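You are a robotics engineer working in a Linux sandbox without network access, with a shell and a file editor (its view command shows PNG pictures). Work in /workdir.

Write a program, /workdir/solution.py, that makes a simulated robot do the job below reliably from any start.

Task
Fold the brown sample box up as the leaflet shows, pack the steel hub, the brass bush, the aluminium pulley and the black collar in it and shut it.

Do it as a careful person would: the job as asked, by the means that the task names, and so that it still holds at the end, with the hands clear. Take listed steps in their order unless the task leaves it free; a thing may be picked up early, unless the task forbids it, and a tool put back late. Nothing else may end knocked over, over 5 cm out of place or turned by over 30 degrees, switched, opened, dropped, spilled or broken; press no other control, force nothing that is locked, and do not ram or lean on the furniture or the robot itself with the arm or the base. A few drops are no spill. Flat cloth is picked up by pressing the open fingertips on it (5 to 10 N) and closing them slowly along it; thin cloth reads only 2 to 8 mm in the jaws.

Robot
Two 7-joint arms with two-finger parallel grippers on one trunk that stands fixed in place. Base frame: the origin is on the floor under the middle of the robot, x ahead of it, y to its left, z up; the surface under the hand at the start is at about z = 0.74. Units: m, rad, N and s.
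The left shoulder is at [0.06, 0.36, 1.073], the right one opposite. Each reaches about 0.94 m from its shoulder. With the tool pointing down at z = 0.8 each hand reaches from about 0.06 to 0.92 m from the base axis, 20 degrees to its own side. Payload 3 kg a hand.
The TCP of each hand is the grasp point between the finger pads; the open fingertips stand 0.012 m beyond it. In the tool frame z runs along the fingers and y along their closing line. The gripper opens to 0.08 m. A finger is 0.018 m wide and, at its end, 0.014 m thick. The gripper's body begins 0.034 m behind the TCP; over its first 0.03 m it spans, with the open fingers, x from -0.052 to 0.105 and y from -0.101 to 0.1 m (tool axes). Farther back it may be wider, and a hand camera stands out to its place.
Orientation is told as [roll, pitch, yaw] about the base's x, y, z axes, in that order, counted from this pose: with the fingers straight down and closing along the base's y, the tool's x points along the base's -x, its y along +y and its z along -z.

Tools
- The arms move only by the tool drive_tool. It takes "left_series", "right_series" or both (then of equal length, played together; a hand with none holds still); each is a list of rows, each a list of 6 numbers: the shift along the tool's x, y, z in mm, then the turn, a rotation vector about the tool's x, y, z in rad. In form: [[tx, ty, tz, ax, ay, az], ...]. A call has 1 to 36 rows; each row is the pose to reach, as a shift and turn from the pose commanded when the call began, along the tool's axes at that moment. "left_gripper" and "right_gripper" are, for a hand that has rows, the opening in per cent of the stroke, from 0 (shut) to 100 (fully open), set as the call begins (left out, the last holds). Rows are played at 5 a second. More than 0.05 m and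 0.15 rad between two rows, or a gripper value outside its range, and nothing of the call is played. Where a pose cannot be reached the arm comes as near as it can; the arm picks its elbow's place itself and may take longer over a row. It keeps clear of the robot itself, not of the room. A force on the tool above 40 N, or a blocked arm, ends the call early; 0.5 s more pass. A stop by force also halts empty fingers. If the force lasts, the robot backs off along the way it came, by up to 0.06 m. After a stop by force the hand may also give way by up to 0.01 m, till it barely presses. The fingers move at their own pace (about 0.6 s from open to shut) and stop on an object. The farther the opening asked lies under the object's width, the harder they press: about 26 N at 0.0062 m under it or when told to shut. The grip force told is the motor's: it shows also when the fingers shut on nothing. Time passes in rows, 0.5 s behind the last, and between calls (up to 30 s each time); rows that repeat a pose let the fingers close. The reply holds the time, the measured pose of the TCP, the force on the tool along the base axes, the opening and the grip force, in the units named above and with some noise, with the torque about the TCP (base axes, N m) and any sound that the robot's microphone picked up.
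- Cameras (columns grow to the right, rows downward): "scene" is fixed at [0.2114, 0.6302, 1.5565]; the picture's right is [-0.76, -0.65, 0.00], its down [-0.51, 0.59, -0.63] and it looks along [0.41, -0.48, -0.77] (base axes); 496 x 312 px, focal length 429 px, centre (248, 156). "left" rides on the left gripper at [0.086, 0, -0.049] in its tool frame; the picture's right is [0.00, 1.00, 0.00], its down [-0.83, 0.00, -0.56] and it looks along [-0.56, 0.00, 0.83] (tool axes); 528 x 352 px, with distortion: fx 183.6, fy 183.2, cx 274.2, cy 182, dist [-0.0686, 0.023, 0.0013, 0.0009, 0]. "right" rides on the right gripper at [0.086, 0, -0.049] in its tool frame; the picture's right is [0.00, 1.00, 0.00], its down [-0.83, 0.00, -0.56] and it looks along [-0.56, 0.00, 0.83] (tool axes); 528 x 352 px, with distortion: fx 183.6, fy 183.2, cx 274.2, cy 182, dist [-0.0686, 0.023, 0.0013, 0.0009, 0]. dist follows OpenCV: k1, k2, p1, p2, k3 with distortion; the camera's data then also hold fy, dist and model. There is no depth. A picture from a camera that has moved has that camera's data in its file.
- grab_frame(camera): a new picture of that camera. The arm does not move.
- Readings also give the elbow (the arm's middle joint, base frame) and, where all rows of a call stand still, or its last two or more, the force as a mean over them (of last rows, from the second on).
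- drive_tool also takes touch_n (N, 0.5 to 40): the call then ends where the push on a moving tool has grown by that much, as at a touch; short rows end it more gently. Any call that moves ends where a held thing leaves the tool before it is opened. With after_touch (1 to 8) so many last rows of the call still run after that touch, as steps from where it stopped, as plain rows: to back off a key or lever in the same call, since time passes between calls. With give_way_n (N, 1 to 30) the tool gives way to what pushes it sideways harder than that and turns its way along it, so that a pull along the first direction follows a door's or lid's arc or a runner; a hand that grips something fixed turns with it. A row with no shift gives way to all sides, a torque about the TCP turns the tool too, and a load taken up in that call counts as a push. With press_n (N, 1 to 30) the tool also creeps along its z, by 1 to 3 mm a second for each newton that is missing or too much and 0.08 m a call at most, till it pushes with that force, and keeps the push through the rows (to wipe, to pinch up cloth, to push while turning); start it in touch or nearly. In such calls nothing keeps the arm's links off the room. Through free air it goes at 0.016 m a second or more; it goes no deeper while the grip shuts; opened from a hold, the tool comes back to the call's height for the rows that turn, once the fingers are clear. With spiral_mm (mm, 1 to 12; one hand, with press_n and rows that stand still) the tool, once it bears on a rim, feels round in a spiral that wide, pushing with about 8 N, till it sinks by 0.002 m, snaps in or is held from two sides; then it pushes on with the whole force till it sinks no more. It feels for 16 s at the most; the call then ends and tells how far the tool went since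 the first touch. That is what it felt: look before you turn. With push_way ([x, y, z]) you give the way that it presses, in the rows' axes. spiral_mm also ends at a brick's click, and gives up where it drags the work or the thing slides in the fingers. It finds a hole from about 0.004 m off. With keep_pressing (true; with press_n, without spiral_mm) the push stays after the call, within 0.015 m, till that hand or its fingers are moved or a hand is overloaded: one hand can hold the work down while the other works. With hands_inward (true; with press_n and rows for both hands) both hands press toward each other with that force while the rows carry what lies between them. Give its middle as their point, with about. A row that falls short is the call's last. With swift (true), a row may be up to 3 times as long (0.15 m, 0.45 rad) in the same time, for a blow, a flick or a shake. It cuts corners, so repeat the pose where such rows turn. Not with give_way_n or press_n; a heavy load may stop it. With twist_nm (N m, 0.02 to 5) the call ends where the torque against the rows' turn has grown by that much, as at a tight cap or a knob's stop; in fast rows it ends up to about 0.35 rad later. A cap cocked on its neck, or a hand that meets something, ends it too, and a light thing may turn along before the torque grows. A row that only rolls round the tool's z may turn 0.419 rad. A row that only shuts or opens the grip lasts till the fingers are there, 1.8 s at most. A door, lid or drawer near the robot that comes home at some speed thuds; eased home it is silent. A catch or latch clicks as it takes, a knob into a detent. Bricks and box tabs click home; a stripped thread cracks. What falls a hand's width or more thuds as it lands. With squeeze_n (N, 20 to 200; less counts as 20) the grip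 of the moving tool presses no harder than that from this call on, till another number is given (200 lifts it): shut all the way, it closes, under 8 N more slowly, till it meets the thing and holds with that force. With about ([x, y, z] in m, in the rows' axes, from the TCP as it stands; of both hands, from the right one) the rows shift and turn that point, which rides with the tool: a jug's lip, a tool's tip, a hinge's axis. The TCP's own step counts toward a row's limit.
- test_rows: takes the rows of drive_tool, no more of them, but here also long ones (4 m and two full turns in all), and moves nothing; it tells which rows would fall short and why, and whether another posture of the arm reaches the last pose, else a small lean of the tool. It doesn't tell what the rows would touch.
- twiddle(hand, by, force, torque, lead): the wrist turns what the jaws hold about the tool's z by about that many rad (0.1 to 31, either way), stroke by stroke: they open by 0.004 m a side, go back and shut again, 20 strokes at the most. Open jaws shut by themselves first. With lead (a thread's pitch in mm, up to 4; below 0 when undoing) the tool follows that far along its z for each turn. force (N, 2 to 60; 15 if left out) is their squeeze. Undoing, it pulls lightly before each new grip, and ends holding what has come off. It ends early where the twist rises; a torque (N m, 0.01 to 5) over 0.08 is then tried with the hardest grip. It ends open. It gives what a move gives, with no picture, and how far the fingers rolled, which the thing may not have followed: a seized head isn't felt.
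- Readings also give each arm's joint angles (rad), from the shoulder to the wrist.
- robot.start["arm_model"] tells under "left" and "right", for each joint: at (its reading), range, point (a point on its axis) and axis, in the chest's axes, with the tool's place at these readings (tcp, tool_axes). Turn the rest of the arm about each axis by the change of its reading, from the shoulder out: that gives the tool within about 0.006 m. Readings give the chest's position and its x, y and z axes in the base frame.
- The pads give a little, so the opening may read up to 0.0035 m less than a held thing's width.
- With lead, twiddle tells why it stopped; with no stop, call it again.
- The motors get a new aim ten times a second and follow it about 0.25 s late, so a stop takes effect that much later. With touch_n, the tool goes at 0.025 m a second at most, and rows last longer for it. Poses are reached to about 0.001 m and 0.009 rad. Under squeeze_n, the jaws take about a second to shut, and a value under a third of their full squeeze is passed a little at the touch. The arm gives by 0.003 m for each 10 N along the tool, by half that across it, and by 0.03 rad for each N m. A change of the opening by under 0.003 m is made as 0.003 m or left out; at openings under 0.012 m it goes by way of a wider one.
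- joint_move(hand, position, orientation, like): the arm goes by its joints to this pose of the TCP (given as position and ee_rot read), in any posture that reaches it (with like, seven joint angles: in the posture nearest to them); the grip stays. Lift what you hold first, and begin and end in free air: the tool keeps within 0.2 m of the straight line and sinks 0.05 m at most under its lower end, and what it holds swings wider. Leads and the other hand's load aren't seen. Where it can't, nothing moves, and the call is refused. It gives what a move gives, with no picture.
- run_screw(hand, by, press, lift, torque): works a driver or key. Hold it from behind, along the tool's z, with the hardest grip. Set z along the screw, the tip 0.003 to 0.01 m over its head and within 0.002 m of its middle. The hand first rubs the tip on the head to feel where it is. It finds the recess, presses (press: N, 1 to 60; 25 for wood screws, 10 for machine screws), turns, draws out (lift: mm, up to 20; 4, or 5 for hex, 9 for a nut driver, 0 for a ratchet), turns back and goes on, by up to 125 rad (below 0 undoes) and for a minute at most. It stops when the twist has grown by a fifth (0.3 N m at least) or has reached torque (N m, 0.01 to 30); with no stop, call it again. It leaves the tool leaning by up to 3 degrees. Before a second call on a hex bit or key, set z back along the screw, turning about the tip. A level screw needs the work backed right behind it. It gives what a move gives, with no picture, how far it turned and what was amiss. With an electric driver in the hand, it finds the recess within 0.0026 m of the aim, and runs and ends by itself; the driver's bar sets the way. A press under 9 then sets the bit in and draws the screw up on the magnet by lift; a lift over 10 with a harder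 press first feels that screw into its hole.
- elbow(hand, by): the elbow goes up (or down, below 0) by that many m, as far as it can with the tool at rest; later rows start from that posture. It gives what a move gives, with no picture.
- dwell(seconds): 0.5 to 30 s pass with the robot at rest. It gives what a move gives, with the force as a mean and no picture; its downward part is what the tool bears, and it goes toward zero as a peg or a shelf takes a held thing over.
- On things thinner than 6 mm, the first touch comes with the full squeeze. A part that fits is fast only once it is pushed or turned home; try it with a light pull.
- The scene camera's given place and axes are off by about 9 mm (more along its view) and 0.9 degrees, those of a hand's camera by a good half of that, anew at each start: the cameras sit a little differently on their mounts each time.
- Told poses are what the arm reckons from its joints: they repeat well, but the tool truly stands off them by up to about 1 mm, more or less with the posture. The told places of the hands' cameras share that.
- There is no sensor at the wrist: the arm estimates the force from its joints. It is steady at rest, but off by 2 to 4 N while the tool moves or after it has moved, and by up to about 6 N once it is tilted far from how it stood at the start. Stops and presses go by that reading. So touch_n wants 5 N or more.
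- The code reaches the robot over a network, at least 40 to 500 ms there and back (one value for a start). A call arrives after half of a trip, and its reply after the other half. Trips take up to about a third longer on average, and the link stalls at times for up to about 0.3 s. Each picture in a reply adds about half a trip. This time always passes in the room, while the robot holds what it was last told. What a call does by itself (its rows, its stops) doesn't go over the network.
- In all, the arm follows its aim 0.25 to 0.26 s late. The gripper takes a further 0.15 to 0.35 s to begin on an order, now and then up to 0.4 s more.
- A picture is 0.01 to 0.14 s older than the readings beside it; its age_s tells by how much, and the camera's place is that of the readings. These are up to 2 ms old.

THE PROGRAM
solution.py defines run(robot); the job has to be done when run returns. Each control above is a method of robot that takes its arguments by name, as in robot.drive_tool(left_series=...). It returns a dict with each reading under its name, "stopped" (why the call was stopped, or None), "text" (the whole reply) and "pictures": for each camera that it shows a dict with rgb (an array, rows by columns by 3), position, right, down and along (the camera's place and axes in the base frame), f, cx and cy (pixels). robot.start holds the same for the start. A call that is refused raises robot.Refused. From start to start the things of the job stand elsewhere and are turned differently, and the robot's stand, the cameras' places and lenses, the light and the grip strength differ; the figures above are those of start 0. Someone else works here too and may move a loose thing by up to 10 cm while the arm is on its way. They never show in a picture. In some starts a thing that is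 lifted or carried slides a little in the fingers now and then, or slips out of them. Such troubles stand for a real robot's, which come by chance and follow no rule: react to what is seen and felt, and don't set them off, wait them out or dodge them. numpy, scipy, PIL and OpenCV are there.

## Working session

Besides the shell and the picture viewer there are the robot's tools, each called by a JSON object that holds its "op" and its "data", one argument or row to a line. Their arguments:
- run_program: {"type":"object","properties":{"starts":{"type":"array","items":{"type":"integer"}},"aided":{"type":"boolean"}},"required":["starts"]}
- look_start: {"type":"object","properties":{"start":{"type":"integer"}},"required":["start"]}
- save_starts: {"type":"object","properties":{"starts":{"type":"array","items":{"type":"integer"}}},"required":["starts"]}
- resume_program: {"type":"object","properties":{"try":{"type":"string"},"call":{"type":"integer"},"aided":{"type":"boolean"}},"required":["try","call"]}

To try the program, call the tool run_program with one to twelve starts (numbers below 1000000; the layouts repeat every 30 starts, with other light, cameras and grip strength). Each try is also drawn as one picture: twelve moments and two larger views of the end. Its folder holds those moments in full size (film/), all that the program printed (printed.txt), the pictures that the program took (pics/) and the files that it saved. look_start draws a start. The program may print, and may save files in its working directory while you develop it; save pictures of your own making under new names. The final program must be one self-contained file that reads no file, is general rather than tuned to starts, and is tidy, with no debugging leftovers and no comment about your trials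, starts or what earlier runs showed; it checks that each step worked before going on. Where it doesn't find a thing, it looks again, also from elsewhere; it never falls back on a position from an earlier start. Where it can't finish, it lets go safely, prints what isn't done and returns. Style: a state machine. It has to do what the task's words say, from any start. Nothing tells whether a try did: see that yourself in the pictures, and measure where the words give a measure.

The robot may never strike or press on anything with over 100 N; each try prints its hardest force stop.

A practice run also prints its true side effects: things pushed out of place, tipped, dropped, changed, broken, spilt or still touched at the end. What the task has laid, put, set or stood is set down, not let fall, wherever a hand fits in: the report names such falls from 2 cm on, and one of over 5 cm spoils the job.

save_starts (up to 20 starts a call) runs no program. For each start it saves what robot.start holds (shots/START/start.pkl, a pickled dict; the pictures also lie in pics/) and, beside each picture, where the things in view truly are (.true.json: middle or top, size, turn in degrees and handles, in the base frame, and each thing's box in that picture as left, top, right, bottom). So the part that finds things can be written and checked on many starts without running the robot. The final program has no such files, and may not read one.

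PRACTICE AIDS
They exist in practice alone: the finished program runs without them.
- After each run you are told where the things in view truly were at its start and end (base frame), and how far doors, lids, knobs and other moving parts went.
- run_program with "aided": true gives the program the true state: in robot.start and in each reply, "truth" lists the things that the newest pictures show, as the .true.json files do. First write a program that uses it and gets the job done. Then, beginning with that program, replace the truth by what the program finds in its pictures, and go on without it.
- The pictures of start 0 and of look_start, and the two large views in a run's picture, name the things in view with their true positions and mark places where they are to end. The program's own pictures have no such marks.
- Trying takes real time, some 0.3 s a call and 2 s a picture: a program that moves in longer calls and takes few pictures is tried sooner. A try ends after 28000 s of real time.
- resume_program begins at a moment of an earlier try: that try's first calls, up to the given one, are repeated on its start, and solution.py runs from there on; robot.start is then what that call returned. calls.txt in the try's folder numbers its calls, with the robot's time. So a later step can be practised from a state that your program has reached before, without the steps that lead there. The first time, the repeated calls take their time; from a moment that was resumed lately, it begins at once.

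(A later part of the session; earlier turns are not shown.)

```bash
cd /workdir; wc -l src/*.py; cat src/g_folds.py
```

```text
   82 src/a_geometry.py
  112 src/b_box.py
  187 src/c_vision.py
  123 src/d_bench.py
  210 src/e_arms.py
  140 src/f_plan.py
  315 src/g_folds.py
  354 src/h_job.py
 1523 total
# ---------------------------------------------------------------- folding

class Folder:
    """The hand motions that fold the card. `base` is always the box frame.

    A crease springs back by about two fifths, so it is bent far beyond its place and held there.
    """

    SETTING_TIME = 10

    def __init__(self, arms):
        self.arms = arms
        self.level = dict.fromkeys(HANDS, 0.6)   # the height at which each hand last felt the table

    def hold_down(self, hand, base, place, azimuth, lean=0.0, newtons=22, width=56):
        """Keeps the card from sliding, with two fingertips that hover over it."""
        def pose_at(height):
            return self.holder(base, place, azimuth, lean, height)

        self.arms.fly({hand: pose_at(30)}, jaws={hand: width})
        self.arms.press(hand, pose_at, CARD + self.level[hand], newtons)

    @staticmethod
    def holder(base, place, azimuth, lean, height):
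        return tool(base, attitude(azimuth, *lean * unit(azimuth)), (*place, height), CAMERA_EDGE if lean else TIP)

    @staticmethod
    def fingers(edge, span, first, second, lean):
        """Puts the backs of the two fingertips at (outward, height) from a crease, leaning outward."""
        (x1, z1), (x2, z2) = first, second
        rotation = spin(Z, np.degrees((x2 - x1) / span)) @ spin(X, np.degrees((z1 - z2) / span)) @ attitude(0, lean)
        return tool(edge, rotation, ((x1 + x2) / 2, 0, (z1 + z2) / 2 + 0.31 * max(lean, 0)), BACK_EDGE)

    def feel_edge(self, hand, edge, length, width, newtons, lead):
        """Slides the first finger along the table against the card's edge; gives how far in it aims."""
        arms, span = self.arms, width + 20

        def slide(x):
            arms.move({hand: self.fingers(edge, span, (x, level - 0.7), (x + lead, level + 0.8), -2)}, CREEP)

        def hover(height):
            return self.fingers(edge, span, (length + 5, height), (length + 5 + lead, height), -2)

        arms.fly({hand: hover(30)}, jaws={hand: width})
        arms.move({hand: hover(self.level[hand] + 3.5)}, WARY)
        arms.move({hand: hover(self.level[hand] - 2.5)}, CREEP)
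        level = self.level[hand] = carry(arms.pose(hand), BACK_EDGE)[2]
        slide(length + 5)
        x = length - 1
        for _ in range(7):
            slide(x)
            lacking = newtons - edge[:3, 0] @ arms.force(hand)
            if lacking < 1:
                return x
            x -= min(2, lacking / 1.5)
        raise Setback('the edge of the card was not felt')

    def lift_edge(self, hand, edge, length, width=32):
        """Raises a flat panel: the fingers take turns to rub its edge upward, then swing it up."""
        lead = 5
        x = self.feel_edge(hand, edge, length, width, 12, lead)
        low, high = self.level[hand] + 1.5, self.level[hand] + 5

        def at(first, second, lean):
            return self.fingers(edge, width + 20, first, second, lean)

        def first_lifts(x, lean):
            return [at((x, high), (x + lead, low), lean), at((x, high), (x, low), lean),
                    at((x + lead, high), (x, low), lean)]

        def swung(angle):
            dx, dz = length * (unit(angle) - (cos(12), 10 / length))
            return at((x + lead + dx, high + dz), (x + dx, low + dz), 5)

        second_lifts = [at((x + lead, low), (x, high), 5), at((x, low), (x, high), 5),
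                        at((x, low), (x + lead, high), 5)]
        self.arms.move({hand: first_lifts(x, -2) + second_lifts + first_lifts(x - 0.7, 5)}, CREEP, 0.85)
        self.arms.move({hand: [swung(angle) for angle in np.linspace(np.degrees(10 / length), 50, 12)]}, 1.5)
        self.arms.move({hand: [at((length + 12, z), (length + 12, z), 0) for z in (15, 45)]}, BRISK)

    def lift_panel(self, worker, edge, length, base, held_at, azimuth, lean):
        """One hand holds the card down while the other raises a panel."""
        holder = OTHER[worker]
        for height in (100, 45):
            self.arms.fly({holder: self.holder(base, held_at, azimuth, lean, height),
                           worker: tool(edge, attitude(0), (length + 25, 0, height))})
        self.hold_down(holder, base, held_at, azimuth, lean)
        self.lift_edge(worker, edge, length)
        self.arms.rise(100, step=BRISK)

    def crease(self, edges, length, start, top, width):
        """Bends raised panels from `start` to `top` degrees; `edges` holds a crease's frame for each hand.

        The fingers stay upright until the panels are, or the box would ride up on them. Of two
        panels, the first is bent while the other hand backs the box at the foot of the second.
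        """
        def poses(hands, *places):
            return {hand: [tool(edges[hand], attitude(0, lean), (x, 0, z), BACK_EDGE) for x, z, lean in places]
                    for hand in hands}

        def on_edge(angle, squeeze):
            return length * cos(angle) + 1.5 * sin(angle) - squeeze, max(4, length * sin(angle) - 10), 0

        def on_face(angle):
            radius, over = 8 + 0.515 * length, max(angle - 90, 0)
            return (radius * cos(angle) + 1.5 * sin(angle) - 2,
                    1.5 + radius * sin(angle) - 1.5 * cos(angle) - over / 30, min(over / 2, 20))

        arms, start = self.arms, min(start, 55)
        outside = on_edge(start - 5, -8)
        arms.fly({hand: path[0] for hand, path in poses(edges, (outside[0], 80, 0)).items()},
                 jaws=dict.fromkeys(edges, width))
        arms.move(poses(edges, outside, on_edge(start, -3)), WARY)
        arms.move(poses(edges, *(on_edge(angle, 4) for angle in np.linspace(start, 60, 6))), 1.0)
        arms.move(poses(edges, on_face(80), on_face(90)), SLOW)
        for hand in list(edges)[1:]:
            arms.move(poses([hand], (-1, 12, 0)), SLOW)
        for hand in edges:
            arms.move(poses([hand], *map(on_face, np.linspace(90, top, 7))), SLOW)
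        arms.wait(self.SETTING_TIME)
        arms.move(poses(edges, *map(on_face, np.linspace(top, 80, 6)), (length - 10, 32, 0), (length - 5, 90, 0)), WARY)

    def set_sides(self, edges):
        """Nudges the sides to a slight outward lean, at which the ears prop the fold of the front wall."""
        def poses(*places):
            return {hand: [tool(edge, attitude(0), (x, 0, z), BACK_EDGE) for x, z in places]
                    for hand, edge in edges.items()}

        self.arms.fly({hand: path[0] for hand, path in poses((30, 80)).items()}, jaws=dict.fromkeys(edges, 70))
        self.arms.move(poses((30, 36), (18, 36)), WARY)
        self.arms.move(poses((6.5, 36)), 1.5, rest=2)
        self.arms.move(poses((30, 36), (30, 90)), WARY)

    def turn_ears(self, base, end, ears, top):
        """Swings the ears at the front (end -1) or back (end 1) inward; `ears` holds (sign, angle of its side)."""
        worker = 'right' if end < 0 else 'left'
        held_at = (0, 160 if end < 0 else -115)

        def pushing(sign, side, angle, height=11.0, gap=0.0):
            along, outward = unit(angle + 90) * (sign, end), unit(angle) * (sign, end)
            lean = np.interp(angle, (40, 90), (14, 2))
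            crease = np.array([sign * (HALF_X + 9.5 * cos(side) / sin(side)), end * EAR_Y])
            return tool(base, attitude(bearing(outward), *lean * outward),
                        (*(crease + 40 * along + (1.5 + gap) * outward), height + 0.16 * lean), BACK_EDGE)

        self.arms.fly({OTHER[worker]: self.holder(base, held_at, -90 * end, 0, 100),
                       worker: pushing(*ears[0], 0, 90, 30)}, jaws={worker: 0})
        self.hold_down(OTHER[worker], base, held_at, -90 * end, newtons=16, width=STROKE)
        for ear in ears:
            self.arms.fly({worker: pushing(*ear, 0, 70, 30)})
            self.arms.move({worker: [pushing(*ear, 0, gap=30), pushing(*ear, 0, gap=8)]}, WARY)
            self.arms.move({worker: [pushing(*ear, angle) for angle in np.linspace(0, top, 34)]}, 4.0)
            self.arms.wait(self.SETTING_TIME)
            self.arms.move({worker: [pushing(*ear, angle) for angle in np.linspace(top, 70, 10)]
                            + [pushing(*ear, 70, 70)]}, BRISK)
        self.arms.rise(100, step=BRISK)

    @staticmethod
    def on_inner_wall(front, top, inner, along):
        """A point on the outer face of the inner wall, as (distance before the box's middle, height)."""
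        slope = front + top + inner
        return ((HALF_Y, CARD / 2) + WALL * unit(front) + WALL_TOP * unit(front + top)
                + along * unit(slope) + CARD / 2 * unit(slope - 90))

    def raise_front(self, base):
        """Lifts the front wall by the edge of the inner wall and gives its creases a first bend."""
        arms, edge, length = self.arms, base @ flat(0, 0, -90), 179.5

        def on_edge(angle):
            x, z = self.on_inner_wall(angle, 0.46 * angle, 0.46 * angle, INNER) + (squeeze, 0)
            z, lead = self.level['right'] - 0.7 + max(0, z - 4), 4 * max(0, 1 - angle / 25)
            return self.fingers(edge, 100, (x + lead, z + lead), (x, z), -2)

        def at(*places):
            return [tool(edge, attitude(0), (x, 0, z), BACK_EDGE) for x, z in places]

        arms.fly({'left': self.holder(base, (0, 160), 90, 0, 100), 'right': tool(edge, attitude(0), (195, 0, 100))})
        self.hold_down('left', base, (0, 160), 90, newtons=18, width=STROKE)
        x = self.feel_edge('right', edge, length, STROKE, 8, 4)
        squeeze, low = x - length, self.level['right'] - 0.7
        arms.move({'right': [self.fingers(edge, 100, (x + first, low + 4), (x + second, low), -2)
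                             for first, second in ((0, 4), (0, 0), (4, 0))]}, CREEP)
        arms.move({'right': [on_edge(angle) for angle in np.linspace(1.5, 32, 16)]}, 3.0)
        for x in (118, 95):
            arms.move({'right': at((x, 73))}, 3.0)
            arms.wait(self.SETTING_TIME / 2)
        arms.move({'right': at((150, 73), (160, 100))}, 10.0)
        arms.rise(100, step=BRISK)

    @staticmethod
    def over_front(base, inner_finger, height, width):
        """The right hand across the front wall, its inner finger that far before the box's middle."""
        return tool(base, attitude(0, -4), (0, -inner_finger - width / 2, height))

    def roll_front(self, base, box):
        """Rolls the inner wall over the ears with one finger and clamps it against the front wall."""
        arms = self.arms

        def pushing(front, top, inner, back=0.0, up=0.0):
            slope = front + top + inner
            x, z = self.on_inner_wall(front, top, inner, 36)
            return self.over_front(base, x + 7 + 7 * sin(slope) * abs(sin(slope)) + back,
                                   z + 7 * abs(sin(slope) * cos(slope)) + up, 48)

        rest = box['front'] - 5, box['top'], box['inner']
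        arms.fly({'left': self.holder(base, (0, 160), 90, 0, 100), 'right': pushing(*rest, back=20, up=55)},
                 jaws={'right': 48})
        self.hold_down('left', base, (0, 160), 90, newtons=18, width=STROKE)
        arms.move({'right': pushing(*rest, back=15)}, WARY)
        arms.move({'right': [pushing(*angles) for angles in (rest, (62, 40, 3), (75, 48, 8), (88, 55, 12))]}, 4.0)
        arms.move({'right': [pushing(89, 65, 13), pushing(89, 75, 15)]}, SLOW)
        arms.move({'right': [self.over_front(base, 40, 45, 48), self.over_front(base, 40, 38, 48)]}, SLOW)
        arms.squeeze('right', self.over_front(base, 42, 38, 36), 36)
        arms.move({'right': self.over_front(base, 42, 22, 36)}, SLOW)
        for width in (28, 20, 14, 10):
            arms.squeeze('right', self.over_front(base, 78.3 - width, 20, width), width)

    def press_front(self, base):
        """With the jaws round the double wall, the palm presses its tabs into their slots."""
        self.arms.press('right', lambda height: self.over_front(base, 68.3, height, 10), self.level['right'] + 7, 24)
        self.arms.move({'right': self.over_front(base, 53.3, 14, 40)}, SLOW, jaws={'right': 40}, rest=2)
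        self.arms.rise(100, step=BRISK)

    @staticmethod
    def on_lid(back, lid, along, off=CARD / 2):
        """A point outside the lid, as (y, height)."""
        return (HALF_Y, CARD / 2) + WALL * unit(back) + along * unit(back + lid) + off * unit(back + lid - 90)

    def raise_back(self, base):
        """Tips the tray to get a finger under the lid, and creases the back wall upright."""
        arms = self.arms

        def under(y, height):
            return tool(base, attitude(-90, 0, 40), (0, y, height), CAMERA_EDGE)

        def lifting(*angles):
            return [under(*self.on_lid(back, lid, 126)) for back, lid in angles]

        pinch = tool(base, attitude(0), (0, -73.3, 12))
        tipped = base @ pivot(np.array([0, -78.0, 0]), X, 10) @ np.linalg.inv(base) @ frame(origin=(0, 0, 1)) @ pinch
        arms.fly({'right': frame(origin=(0, 0, 65)) @ pinch, 'left': under(320, 90)}, jaws={'right': 40, 'left': 0})
        arms.move({'right': pinch, 'left': under(312, 30)}, WARY)
        arms.grip('right', 0, squeeze_n=40)
        if not 6 < arms.width('right') < 13:
            raise Setback('the front wall was not gripped')
        arms.move({'right': tipped}, turn=1.2)
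        arms.move({'left': [under(290, 17), under(254, 17)]}, WARY)
        arms.move({'right': pinch, 'left': under(254, 19)}, turn=1.2)
        arms.move({'left': lifting((3, 5), (10, 9), (20, 12), (35, 13), (50, 13), (65, 13), (80, 12), (90, 12))}, 8.0)
        arms.wait(self.SETTING_TIME)
        arms.move({'left': lifting((75, 5), (60, 0), (45, 0), (28, 0)) + [under(320, 110)]}, 15.0)
        arms.grip('right', 10)
        self.press_front(base)

    def shut_lid(self, base, box):
        """Swings the lid over with the left hand and tucks its flap in with the right."""
        arms, width = self.arms, 60

        def fork(back, lid, along, gap=0.0):
            """The forward finger of the left hand on the lid."""
            rotation, normal = attitude(180, 0, 40), np.array([0, *unit(back + lid - 90)])
            place = (0, *self.on_lid(back, lid, along)) + normal * (gap + 7 * abs(normal @ rotation[:, 1]))
            return tool(base, rotation, place, (0, -width / 2 - 7, 12))

        def astride(lid):
            """One finger of the left hand behind the back wall and the other on the lid."""
            behind = np.array([HALF_Y + 1.7, 38])
            front = min((self.on_lid(90, lid, along) for along in np.arange(30, 70, 0.1)),
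                        key=lambda point: abs(np.linalg.norm(point - behind) - width))
            return tool(base, attitude(180, 0, 180 - bearing(front - behind) % 360), (0, *(front + behind) / 2))

        def finger(y, height, point=BACK_EDGE):
            return tool(base, attitude(-90, 0, -18), (0, y, height), point)

        def on_flap(lid, flap, off=CARD / 2):
            slope = 90 + lid + flap
            return finger(*(self.on_lid(90, lid, LID, 0) + 25 * unit(slope) + off * unit(slope - 90)))

        rest = box['back'] - 5
        arms.fly({'right': finger(-74, 80, CAMERA_EDGE), 'left': fork(rest, 0, 200, 60)},
                 jaws={'right': 56, 'left': width})
        arms.press('right', lambda height: finger(-74, height, CAMERA_EDGE), 52, 18)
        arms.fly({'left': fork(rest, 0, 126, 15)})
        swing = [(back, min(12, 3 + (back - rest) / 2), 126) for back in np.linspace(rest + 2, 80, 4)]
        arms.move({'left': [fork(*place) for place in swing + [(90, 14, 124), (90, 32, 115)]]}, WARY)
        arms.move({'right': [finger(-74, 57, CAMERA_EDGE), finger(-150, 70, CAMERA_EDGE)]}, WARY)
        arms.move({'right': finger(-130, 110)}, jaws={'right': 0})
        arms.move({'left': [fork(90, 42, 100), fork(90, 52, 80), fork(90, 59, 66)]}, 3.0)
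        gives = dict.fromkeys(HANDS, np.zeros(3))
        arms.strain({'left': astride(60)}, gives)
        arms.move({'right': on_flap(60, box['flap'], 16)}, 10.0)
        arms.move({'right': on_flap(60, box['flap'])}, SLOW)
        for lid, flap in ((61, 80), (63, 95), (67, 102), (72, 103), (77, 103)):
            arms.strain({'left': astride(lid), 'right': on_flap(lid, flap)}, gives)
        arms.move({'right': finger(-95, 62)}, SLOW)
        arms.move({'right': finger(-150, 90)}, BRISK)
        for lid in (83, 88):
            arms.strain({'left': astride(lid)}, gives)
        arms.wait(self.SETTING_TIME)
        arms.move({'left': tool(base, attitude(180, 0, 12), (0, 60, 75))}, SLOW)
        arms.rise(120)

    def level_lid(self, base):
        """Presses the front of the shut lid down until it is flush with the walls."""
        def above(height):
            return tool(base, attitude(-90), (0, -40, height))

        self.arms.fly({'right': above(110)}, jaws={'right': STROKE})
        self.arms.move({'right': above(70)}, WARY)
        self.arms.move({'right': above(self.level['right'] + WALL + CARD - 1)}, 1.0)
        self.arms.wait(self.SETTING_TIME)
        self.arms.move({'right': above(65)}, 1.0)
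        self.arms.rise(120)
```

```bash
cd /workdir; cat src/h_job.py; cat mk.sh; cat tr.sh
```

```text
# ---------------------------------------------------------------- the job

class Job:
    """A state machine. Each state is a method that checks its own work and gives the next state."""

    TRIES = 5
    SURVEY_PLACES = {'left': (410, 260, 450), 'right': (410, -200, 450)}
    STEPS = {
        'survey': 'finding the blank',
        'lay_blank': 'laying the blank ready',
        'fold_sides': 'folding the sides up',
        'fold_ears': 'turning the ears in',
        'fold_front': 'folding the front wall up',
        'lock_front': 'locking the inner wall',
        'fold_wings': 'folding the wings',
        'fold_flap': 'folding the flap',
        'fold_back': 'folding the back wall up',
        'pack': 'packing the parts',
        'shut': 'shutting the lid',
    }

    def __init__(self, robot):
        self.robot = robot
        self.arms = Arms(robot)
        self.folder = Folder(self.arms)
        self.cameras = {hand: Camera() for hand in HANDS}
        self.box = self.bench = None
        self.places = {}         # the pose of the box for each stage
        self.packed = set()

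    def run(self, state='survey'):
        setbacks = dict.fromkeys(self.STEPS, 0)
        while state:
            try:
                state = getattr(self, state)()
            except Setback as setback:
                print(f'Setback while {self.STEPS[state]}: {setback}')
                setbacks[state] += 1
                self.withdraw()
                if setbacks[state] >= self.TRIES:
                    undone = list(self.STEPS.values())[list(self.STEPS).index(state):]
                    print('Not done:', ', '.join(undone))
                    return
        print('The box is folded, packed and shut.')

    def withdraw(self):
        """Lets go and backs both hands out along their fingers, then up and apart."""
        arms = self.arms
        for hand in HANDS:
            if arms.width(hand) > 2:
                arms.play({hand: arms.aim[hand]}, jaws={hand: min(arms.width(hand) + 12, STROKE)}, rest=3)
        for hand in HANDS:
            if arms.aim[hand][2, 3] < 200:
                arms.play({hand: arms.aim[hand] @ frame(origin=(0, 0, -70))}, 8.0)
        arms.play({hand: frame(origin=(0, side * 70, 60)) @ arms.aim[hand]
                   for hand, side in zip(HANDS, (1, -1))}, 20.0)

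    # ---- looking

    @property
    def base(self):
        return box_frame(self.box)

    def view(self, hand):
        return View(self.cameras[hand], self.robot.grab_frame(camera=hand)['pictures'][hand])

    def views_from(self, poses):
        self.arms.fly(poses, jaws=dict.fromkeys(poses, STROKE))
        return [self.view(hand) for hand in poses]

    def views_from_above(self):
        self.arms.rise(160)
        self.arms.fly({hand: tool(TABLE, attitude(180), place) for hand, place in self.SURVEY_PLACES.items()},
                      jaws=dict.fromkeys(HANDS, STROKE))
        for hand in HANDS:
            self.arms.untwist(hand)
        return [self.view(hand) for hand in HANDS]

    def look_from_above(self, *creases):
        views = self.views_from_above()
        self.box, fit = locate(views, self.box, creases)
        if fit < 0.2:
            raise Setback('the box was not seen')
        return views

    def look(self, *creases):
        """Measures the box's pose and the named creases from before and behind it."""
        if self.arms.is_twisted():
            self.views_from_above()
        behind = (0, 260, 170) if self.box['back'] < 20 else (0, 340, 220)
        views = self.views_from({'left': tool(self.base, attitude(90), behind),
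                                 'right': tool(self.base, attitude(-90), (0, -120, 170))})
        self.box, fit = locate(views, self.box, creases)
        if fit < 0.5:
            self.look_from_above(*creases)

    def calibrate(self):
        """Finds how the cameras sit on the hands, from views of the flat blank from all round."""
        views = self.views_from_above()
        for hand in HANDS:
            home = self.arms.aim[hand]
            side = 1 if hand == 'left' else -1
            for azimuth, shift, height in ((180, (0, -110), 220), (180, (0, 110), 170), (180 - 90 * side, (0, 0), 200),
                                           (180 - 170 * side, (0, 0), 240)):
                place = carry(self.base, MIDDLE) + (shift[0], side * shift[1]) + 30 * unit(azimuth)
                place[1] = side * max(side * place[1], -90)
                while (self.bench.room(carry(flat(*place, azimuth), HAND_OUTLINE)).min() < 10
                       or np.linalg.norm(place - SHOULDER[hand]) > 700) and place[0] > 380:
                    place[0] -= 10
                views += self.views_from({hand: tool(TABLE, attitude(azimuth), (*place, height))})
            self.arms.fly({hand: home})
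        self.box, _ = locate(views[:2], self.box)
        self.box, fit = refine(views, self.box, POSE, list(self.cameras.values()), (10, 6, 3, 2))
        if fit < 0.6:
            raise Setback('the views of the blank do not agree')

    # ---- moving things about

    def take(self, place, others):
        """Picks up the part that lies near a place with the right hand; gives its name and the hand's lean."""
        for _ in range(5):
            lean = grasp_lean(place)
            rotation = grasp_attitude(place, lean, others, self.box, self.bench)
            found = fit_part(*self.views_from({'right': round_part(TABLE, rotation, place)(90)}), place, 36)
            if found is None:
                raise Setback('the part is not where it was seen')
            (name, place), moved = found, np.linalg.norm(found[1] - place)
            if moved < 8 and self.grasp(name, round_part(TABLE, rotation, place)):
                return name, lean
        raise Setback(f'the {name} could not be gripped')

    def grasp(self, name, pose_at):
        """Closes the right hand on a part and lifts it a little; if that fails, leaves it and gives False."""
        arms, diameter = self.arms, 2 * PARTS[name][0]
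        arms.move({'right': pose_at(60)}, jaws={'right': diameter + 18})
        arms.move({'right': pose_at(11)}, WARY)
        if arms.force('right')[2] < 10:
            arms.move({'right': pose_at(self.folder.level['right'] + 3.5)}, SLOW)
            arms.grip('right', 0, squeeze_n=40)
            if abs(arms.width('right') + 1.5 - diameter) < 3:
                arms.move({'right': pose_at(16)}, 3.0)
                return True
            arms.grip('right', diameter + 18)
        arms.move({'right': pose_at(60)}, WARY)
        return False

    def put(self, name, pose_at, floor):
        """Sets the held part down on a floor of that height."""
        arms, height = self.arms, floor + self.folder.level['right'] + 3
        arms.move({'right': pose_at(height + 12)}, WARY)
        arms.move({'right': pose_at(height)}, 0.8)
        arms.grip('right', 2 * PARTS[name][0] + 5)
        arms.move({'right': pose_at(height + 25)}, WARY)
        arms.rise(110, ['right'])

    def clear_table(self, frames):
        """Parks the parts that lie where the box will be dragged or worked on."""
        busy = distance_to(covered([carry(flat(*pose), stage.zone) for stage, pose in self.places.items()]
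                                   + [carry(pose, footprint(self.box)) for pose in frames[1:]]))
        for _ in range(4):
            parts = spot_parts(self.look_from_above(), self.box, self.bench)
            in_the_way = [number for number, place in enumerate(parts)
                          if look_up(busy, place) < 28 or grasp_lean(place)]
            if not in_the_way:
                return
            for number in sorted(in_the_way, key=lambda number: parts[number][1]):
                others = parts[:number] + parts[number + 1:]
                goal = parking_place(self.bench, busy, others, parts[number])
                name, lean = self.take(parts[number], others)
                at_goal = round_part(TABLE, grasp_attitude(goal, lean, others, self.box, self.bench), goal)
                height = 35 if self.box['front'] < 20 else 70
                self.arms.rise(height + 12, ['right'], BRISK)
                self.arms.fly({'right': at_goal(height)})
                self.put(name, at_goal, 0.0)
                parts[number] = goal
        raise Setback('a part keeps lying in the way')

    def drag(self, frames):
        hand, point, azimuth, frames = choose_drag(self.box, frames, self.bench)

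        def on_card(pose, height):
            return tool(pose, attitude(azimuth), (*point, height))

        self.arms.fly({hand: on_card(frames[0], 110)}, jaws={hand: STROKE})
        self.arms.move({hand: on_card(frames[0], 55)}, BRISK)
        height = self.arms.press(hand, lambda z: on_card(frames[0], z), CARD + self.folder.level[hand], 19)
        self.arms.play({hand: [on_card(pose, height) for pose in frames]}, 2.5, 1.5)
        self.arms.rise(60, [hand], WARY)
        reached = self.arms.aim[hand] @ np.linalg.inv(on_card(TABLE, 48))
        self.box.update(x=reached[0, 3], y=reached[1, 3], yaw=bearing(reached[:, 0]))

    def is_laid(self, stage, shift, turn):
        distance, angle = apart(self.base @ flat(*stage.centre), flat(*self.places[stage]) @ flat(*stage.centre))
        return distance < shift and angle < turn

    def lay(self, stage):
        """Drags the box to its place for a stage."""
        for _ in range(10):
            if self.is_laid(stage, 10, 3):
                return
            self.clear_table(route(self.box, self.places[stage], self.bench))
            self.drag(route(self.box, self.places[stage], self.bench))
            self.look_from_above()
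        raise Setback('the box would not slide to its place')

    def get_ready(self, stage, *creases):
        """Looks at the box, and brings it back if it has left its place."""
        self.look(*creases)
        if not self.is_laid(stage, 25, 7):
            self.lay(stage)
            self.look(*creases)

    def pair(self, name, offset, y):
        """For each hand the frame of its crease of a pair, with x across the panel."""
        return {hand: self.base @ flat(sign * offset, y, 90 - 90 * sign) for hand, sign in zip(HANDS, (-1, 1))}

    def require(self, creases, least, most=180):
        for name in creases:
            if not least <= self.box[name] <= most:
                raise Setback(f'the {name} stands at {self.box[name]:.0f} degrees')

    # ---- the states

    def survey(self):
        views = self.views_from_above()
        self.box = find_blank(views)
        self.bench = Bench(views, self.box)
        self.calibrate()
        self.bench = Bench(views, self.box)
        self.places = {stage: stage.best_place(self.bench) for stage in (TRAY_STAGE, LID_STAGE)}
        return 'lay_blank'

    def lay_blank(self):
        self.look_from_above()
        self.lay(TRAY_STAGE)
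        self.calibrate()
        return 'fold_sides'

    def fold_sides(self):
        sides = ('left side', 'right side')
        self.get_ready(TRAY_STAGE, *sides)
        for hand, sign in zip(HANDS, (-1, 1)):
            if self.box[f'{hand} side'] < 12:
                edge = self.base @ flat(sign * HALF_X, 0, 90 - 90 * sign)
                self.folder.lift_panel(hand, edge, SIDE, self.base, (-sign * 40, sign * 30), sign * 90, 19)
                self.look(*sides)
        self.require(sides, 12)
        self.folder.crease(self.pair('side', HALF_X, 0), SIDE, min(self.box[name] for name in sides), 148, 70)
        self.look(*sides)
        self.require(sides, 72, 100)
        return 'fold_ears'

    def fold_ears(self):
        for end, word in ((-1, 'front'), (1, 'back')):
            names = [f'{hand} {word} ear' for hand in HANDS]
            self.get_ready(TRAY_STAGE, *names)
            ears = [(sign, self.box[f'{hand} side']) for hand, sign in (('right', 1), ('left', -1))
                    if self.box[f'{hand} {word} ear'] < 70]
            if ears:
                self.folder.turn_ears(self.base, end, ears, 142)
                self.look(*names)
                self.require(names, 70)
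        return 'fold_front'

    def fold_front(self):
        self.get_ready(TRAY_STAGE, 'front', 'top', 'inner')
        if self.box['front'] < 18:
            self.folder.set_sides(self.pair('side', HALF_X, 0))
            self.folder.raise_front(self.base)
        return 'lock_front'

    def lock_front(self):
        self.get_ready(TRAY_STAGE, 'front', 'top', 'inner')
        if self.box['front'] < 18:
            raise Setback('the front wall did not rise')
        self.folder.roll_front(self.base, self.box)
        self.folder.press_front(self.base)
        self.box.update({'front': 90, 'top': 85, 'inner': 95, 'left side': 89, 'right side': 89,
                         'left front ear': 90, 'right front ear': 90})
        self.look('front')
        self.require(['front'], 84)
        return 'fold_wings'

    def fold_wings(self):
        wings = ('left wing', 'right wing')
        self.get_ready(LID_STAGE, *wings)
        for hand, sign in zip(HANDS, (-1, 1)):
            if self.box[f'{hand} wing'] < 12:
                edge = self.pair('wing', WING_X, 207)[hand]
                self.folder.lift_panel(hand, edge, WING, self.base, (-sign * 42, 212), sign * 90, 19)
                self.look(*wings)
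        self.require(wings, 12)
        self.folder.crease(self.pair('wing', WING_X, 207), WING, min(self.box[name] for name in wings), 153, 32)
        self.look(*wings)
        self.require(wings, 85, 110)
        return 'fold_flap'

    def fold_flap(self):
        self.get_ready(LID_STAGE, 'flap')
        if self.box['flap'] < 12:
            self.folder.lift_panel('left', self.base @ flat(0, FLAP_Y, 90), FLAP, self.base, (0, 170), -90, 0)
            self.look('flap')
            self.require(['flap'], 12)
        self.arms.fly({'right': self.folder.holder(self.base, (0, 170), -90, 0, 100),
                       'left': tool(self.base, attitude(90), (0, FLAP_Y + 65, 100))})
        self.folder.hold_down('right', self.base, (0, 170), -90)
        self.folder.crease({'left': self.base @ flat(0, FLAP_Y, 90)}, FLAP, self.box['flap'], 97, 56)
        self.arms.rise(100, step=BRISK)
        self.look('flap')
        self.require(['flap'], 45, 75)
        return 'fold_back'

    def fold_back(self):
        self.get_ready(LID_STAGE, 'back')
        if self.box['back'] < 25:
            self.folder.raise_back(self.base)
            self.box['back'] = 43
            self.look('back', 'lid')
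            self.require(['back'], 25)
        return 'pack'

    def pack(self):
        while len(self.packed) < len(PARTS):
            parts = spot_parts(self.look_from_above(), self.box, self.bench)
            if not parts:
                raise Setback('a part was not found')
            self.look()
            self.arms.fly({'left': tool(TABLE, attitude(180), self.SURVEY_PLACES['left'])})
            while parts:
                name, _ = self.take(parts.pop(), parts)

                def in_box(height):
                    return tool(self.base, attitude(-90), (*PARTS[name][4], height))

                self.arms.rise(80, ['right'], BRISK)
                self.arms.fly({'right': in_box(68)})
                self.put(name, in_box, CARD)
                self.packed.add(name)
        return 'shut'

    def shut(self):
        self.look('back', 'lid')
        self.folder.shut_lid(self.base, self.box)
        self.box.update(back=88, lid=90, flap=88)
        self.look('lid')
        self.require(['lid'], 80)
        self.folder.level_lid(self.base)
        self.look('lid')
        self.require(['lid'], 85)
        return None


def run(robot):
    Job(robot).run()
#!/bin/bash
# ./mk.sh final | ./mk.sh dev 'OPT=..;OPT=..' [patch.py]
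cd /workdir; cat src/[a-z]_*.py > solution.py
if [ "$1" = dev ]; then cat dev.py >> solution.py; echo "TRUE_ANGLES=False;STOP=None;RESUME=None;TRIES=0;$2" >> solution.py; [ -n "$3" ] && cat $3 >> solution.py; fi
python3 -c "exec(open('solution.py').read())"
#!/bin/bash
# ./tr.sh RUN [from-pattern] [n]
f=$(ls -d /workdir/runs/$1*/ | head -1)trace.txt
awk -v p="${2:-.}" '$0~p && !d {d=1} d' $f | grep -v -E "hold_down:[0-9]+/(press|fly)|views_from|untwist|withdraw|raise_elbow" | sed -E 's/^([0-9]+) t[0-9]+ ([a-z_]+:[0-9]+\/)?/\1 /; s/ e[lr]-?[0-9]+j[-0-9.,]+//g; s/ +\| +$//; s/\(the readings.*//' | cut -c1-${4:-170} | head -n ${3:-60}
```

```bash
cd /workdir; cat src/e_arms.py
```

```text
# ---------------------------------------------------------------- the arms

SHOULDER = {'left': np.array([60.0, 360.0]), 'right': np.array([60.0, -360.0])}
REACH = (290.0, 775.0)                           # of a wrist from its shoulder, seen from above
BLIND = {'left': -71.0, 'right': 88.0}           # the bearing that a hand's camera cannot be turned through
DOWN = np.diag([-1.0, 1.0, -1.0])
TIP, CAMERA_EDGE, BACK_EDGE = (0, 0, 12), (9, 0, 12), (-9, 0, 12)      # points of the fingertips
HAND_OUTLINE = np.array([(105, 0), (32, 100), (-32, 100), (-52, 0), (-32, -100), (32, -100),
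                         (0, 50), (0, -50), (55, 0)])
FAST, BRISK, WARY, SLOW, CREEP = 40.0, 12.0, 5.0, 2.0, 0.5              # mm a row
STROKE = 80.0
LOST = 'the held thing left the tool'


def attitude(azimuth, lean_x=0.0, lean_y=0.0):
    """Fingers down, the camera toward the azimuth, and the wrist leaning toward +x and +y."""
    lean = np.hypot(lean_x, lean_y) + 1e-12
    return spin((-lean_y / lean, lean_x / lean, 0), lean) @ spin(Z, azimuth - 180) @ DOWN


def heading(pose):
    """The azimuth and the leans that `attitude` takes."""
    up = -pose[:3, 2]
    lean = np.degrees(np.arccos(np.clip(up[2], -1, 1))) * up[:2] / (np.linalg.norm(up[:2]) + 1e-12)
    return np.array([bearing(attitude(0) @ attitude(0, *lean).T @ pose[:3, 0]), *lean])


def tool(base, rotation, place, point=TIP):
    """The pose of the TCP that puts a point of the fingers at a place in a frame."""
    return base @ frame(rotation, np.array(place, float) - rotation @ point)


def reach_margin(hand, points):
    distance = np.linalg.norm(points - SHOULDER[hand], axis=-1)
    return np.minimum(distance - REACH[0], REACH[1] - distance)


def turn_margin(hand, azimuth):
    return np.abs((np.asarray(azimuth) - BLIND[hand] + 180) % 360 - 180)


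class Arms:
    """Moves the hands through poses given in the table frame."""

    def __init__(self, robot):
        self.robot = robot
        self.reading = robot.start
        self.aim = {hand: self.pose(hand) for hand in HANDS}
        self.postures = {}
        self.clicks = 0

    def pose(self, hand):
        return frame(Rotation.from_euler('xyz', self.reading[f'{hand}_ee_rot']).as_matrix() @ DOWN,
                     1000 * np.array(self.reading[f'{hand}_position']) - TABLE_TOP)

    def force(self, hand):
        return np.array(self.reading[f'{hand}_contact_force'])

    def width(self, hand):
        return 1000 * self.reading[f'{hand}_width']

    def note(self, reading):
        self.reading = reading
        self.clicks += sum(line.count('click') for line in reading['text'].splitlines() if 'heard' in line)

    def wait(self, seconds):
        self.note(self.robot.dwell(seconds=seconds))

    def rows(self, paths, step, turn):
        """Cuts the hands' paths into equally many steps."""
        count = max(len(path) for path in paths.values())
        paths = {hand: [self.aim[hand], *path] + path[-1:] * (count - len(path)) for hand, path in paths.items()}
        poses = {hand: [] for hand in paths}
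        for leg in range(count):
            sizes = np.array([apart(*path[leg:leg + 2]) for path in paths.values()]) / (step, turn)
            steps = max(1, int(np.ceil(sizes.max() - 1e-6)))
            for hand, path in paths.items():
                poses[hand] += [between(*path[leg:leg + 2], (k + 1) / steps) for k in range(steps)]
        return poses

    def play(self, paths, step=FAST, turn=7.0, jaws=None, rest=0, **options):
        """Drives along paths; gives the reason if the robot stopped early."""
        poses = self.rows({hand: path if isinstance(path, list) else [path] for hand, path in paths.items()},
                          step, turn)
        poses = {hand: path + path[-1:] * rest for hand, path in poses.items()}
        options.update({f'{hand}_gripper': 100 * width / STROKE for hand, width in (jaws or {}).items()})
        for first in range(0, len(next(iter(poses.values()))), 36):
            series = {}
            for hand, path in poses.items():
                shifts = np.linalg.inv(self.aim[hand]) @ np.array(path[first:first + 36])
                series[f'{hand}_series'] = np.hstack(
                    [shifts[:, :3, 3], Rotation.from_matrix(shifts[:, :3, :3]).as_rotvec()]).tolist()
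            try:
                self.note(self.robot.drive_tool(**series, **options))
            except self.robot.Refused as refusal:
                raise Setback(f'a move was refused: {refusal}') from None
            for hand, path in poses.items():
                self.aim[hand] = path[first:first + 36][-1]
            stopped = self.reading['stopped'] or next(
                (f'the {hand} hand fell short' for hand in poses if self.strayed(hand)), None)
            if stopped:
                self.aim.update({hand: self.pose(hand) for hand in poses})
                return stopped
        return None

    def strayed(self, hand):
        """Whether a hand stands farther from its aim than its load explains."""
        distance, angle = apart(self.aim[hand], self.pose(hand))
        load = np.linalg.norm(self.force(hand))
        return distance > 6 + 0.7 * load or angle > 4 + 0.3 * load

    def move(self, paths, *speeds, **options):
        stopped = self.play(paths, *speeds, **options)
        if stopped:
            raise Setback(stopped)

    def fly(self, goals, jaws=None):
        """Goes through free air, turning each hand the way round that its wrist allows."""
        for _ in range(4):
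            paths = {}
            for hand, goal in goals.items():
                start, end = heading(self.aim[hand]), heading(goal)
                for angles in (start, end):
                    angles[0] = (angles[0] - BLIND[hand]) % 360 + BLIND[hand]
                legs = 1 + int(abs(end[0] - start[0]) / 40)
                paths[hand] = [frame(attitude(*(start + share * (end - start))),
                                     between(self.aim[hand], goal, share)[:3, 3])
                               for share in np.arange(1, legs + 1) / legs]
            self.play(paths, jaws=jaws, rest=1)
            if self.reading['stopped']:
                raise Setback(self.reading['stopped'])
            for hand in goals:
                self.raise_elbow(hand)
            goals = {hand: goal for hand, goal in goals.items()
                     if (np.array(apart(goal, self.pose(hand))) > (2.5, 1.2)).any()}
            if not goals:
                return
            self.aim.update({hand: self.pose(hand) for hand in goals})
        raise Setback(f'the {" and ".join(goals)} hand could not get to its place')

    def raise_elbow(self, hand):
        """Brings an elbow that has swung aside back over the line from its shoulder to its wrist."""
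        wrist = carry(self.pose(hand), (0, 0, -210))[:2] - SHOULDER[hand]
        elbow = 1000 * np.array(self.reading[f'{hand}_elbow'][:2]) - SHOULDER[hand]
        if abs(elbow @ unit(bearing(wrist) + 90)) > 110:
            try:
                self.note(self.robot.elbow(hand=hand, by=0.2))
            except self.robot.Refused as refusal:
                print(f'The {hand} elbow stays where it is: {refusal}')

    def untwist(self, hand):
        """Gives an arm back the posture in which it first came to this pose, if its joints have wandered."""
        angles = self.reading[f'{hand}_joint angles']
        usual = self.postures.setdefault(hand, angles)
        if np.abs(np.subtract(angles, usual)).max() > 0.3:
            try:
                self.note(self.robot.joint_move(hand=hand, position=self.reading[f'{hand}_position'],
                                                orientation=self.reading[f'{hand}_ee_rot'], like=usual))
            except self.robot.Refused as refusal:
                print(f'The {hand} arm keeps its posture: {refusal}')
            self.aim[hand] = self.pose(hand)

    def is_twisted(self):
        """Whether an elbow has swung out so far that the arms may get in each other's way."""
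        return any(abs(self.reading[f'{hand}_joint angles'][2]) > 0.9 for hand in HANDS)

    def grip(self, hand, width, **options):
        self.move({hand: self.aim[hand]}, jaws={hand: width}, rest=5, **options)

    def squeeze(self, hand, goal, width):
        """Moves while the jaws close on card that gives way, which the robot may take for a lost load."""
        for _ in range(3):
            stopped = self.play({hand: goal}, SLOW, jaws={hand: width}, rest=2)
            if not stopped:
                return
            if LOST not in stopped:
                break
        raise Setback(stopped)

    def rise(self, height, hands=HANDS, step=FAST):
        """Takes hands straight up, if they are lower than this."""
        paths = {hand: frame(origin=(0, 0, height - self.aim[hand][2, 3])) @ self.aim[hand]
                 for hand in hands if self.aim[hand][2, 3] < height - 1}
        if paths:
            self.move(paths, step)

    def press(self, hand, pose_at, surface, newtons):
        """Comes down on a surface of about that height and loads it; gives the height aimed at."""
        self.move({hand: pose_at(surface + 4.5)}, WARY)
        height = surface - 1.5
        self.move({hand: pose_at(height)}, CREEP)
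        for _ in range(4):
            lacking = newtons - self.force(hand)[2]
            if lacking < 2:
                return height
            height -= min(lacking / 3.2, 5)
            self.move({hand: pose_at(height)}, SLOW if lacking < newtons - 4 else CREEP)
        if self.force(hand)[2] < newtons / 2:
            raise Setback('the hand found nothing to press on')
        return height

    def strain(self, goals, gives):
        """Reaches goals against a load by adding to them what the arms give; updates `gives`."""
        for _ in range(2):
            self.move({hand: frame(origin=gives[hand]) @ goal for hand, goal in goals.items()}, 1.0)
            for hand in goals:
                give = self.aim[hand][:3, 3] - self.pose(hand)[:3, 3]
                gives[hand] = give * min(1, 8 / (np.linalg.norm(give) + 1e-9))
```

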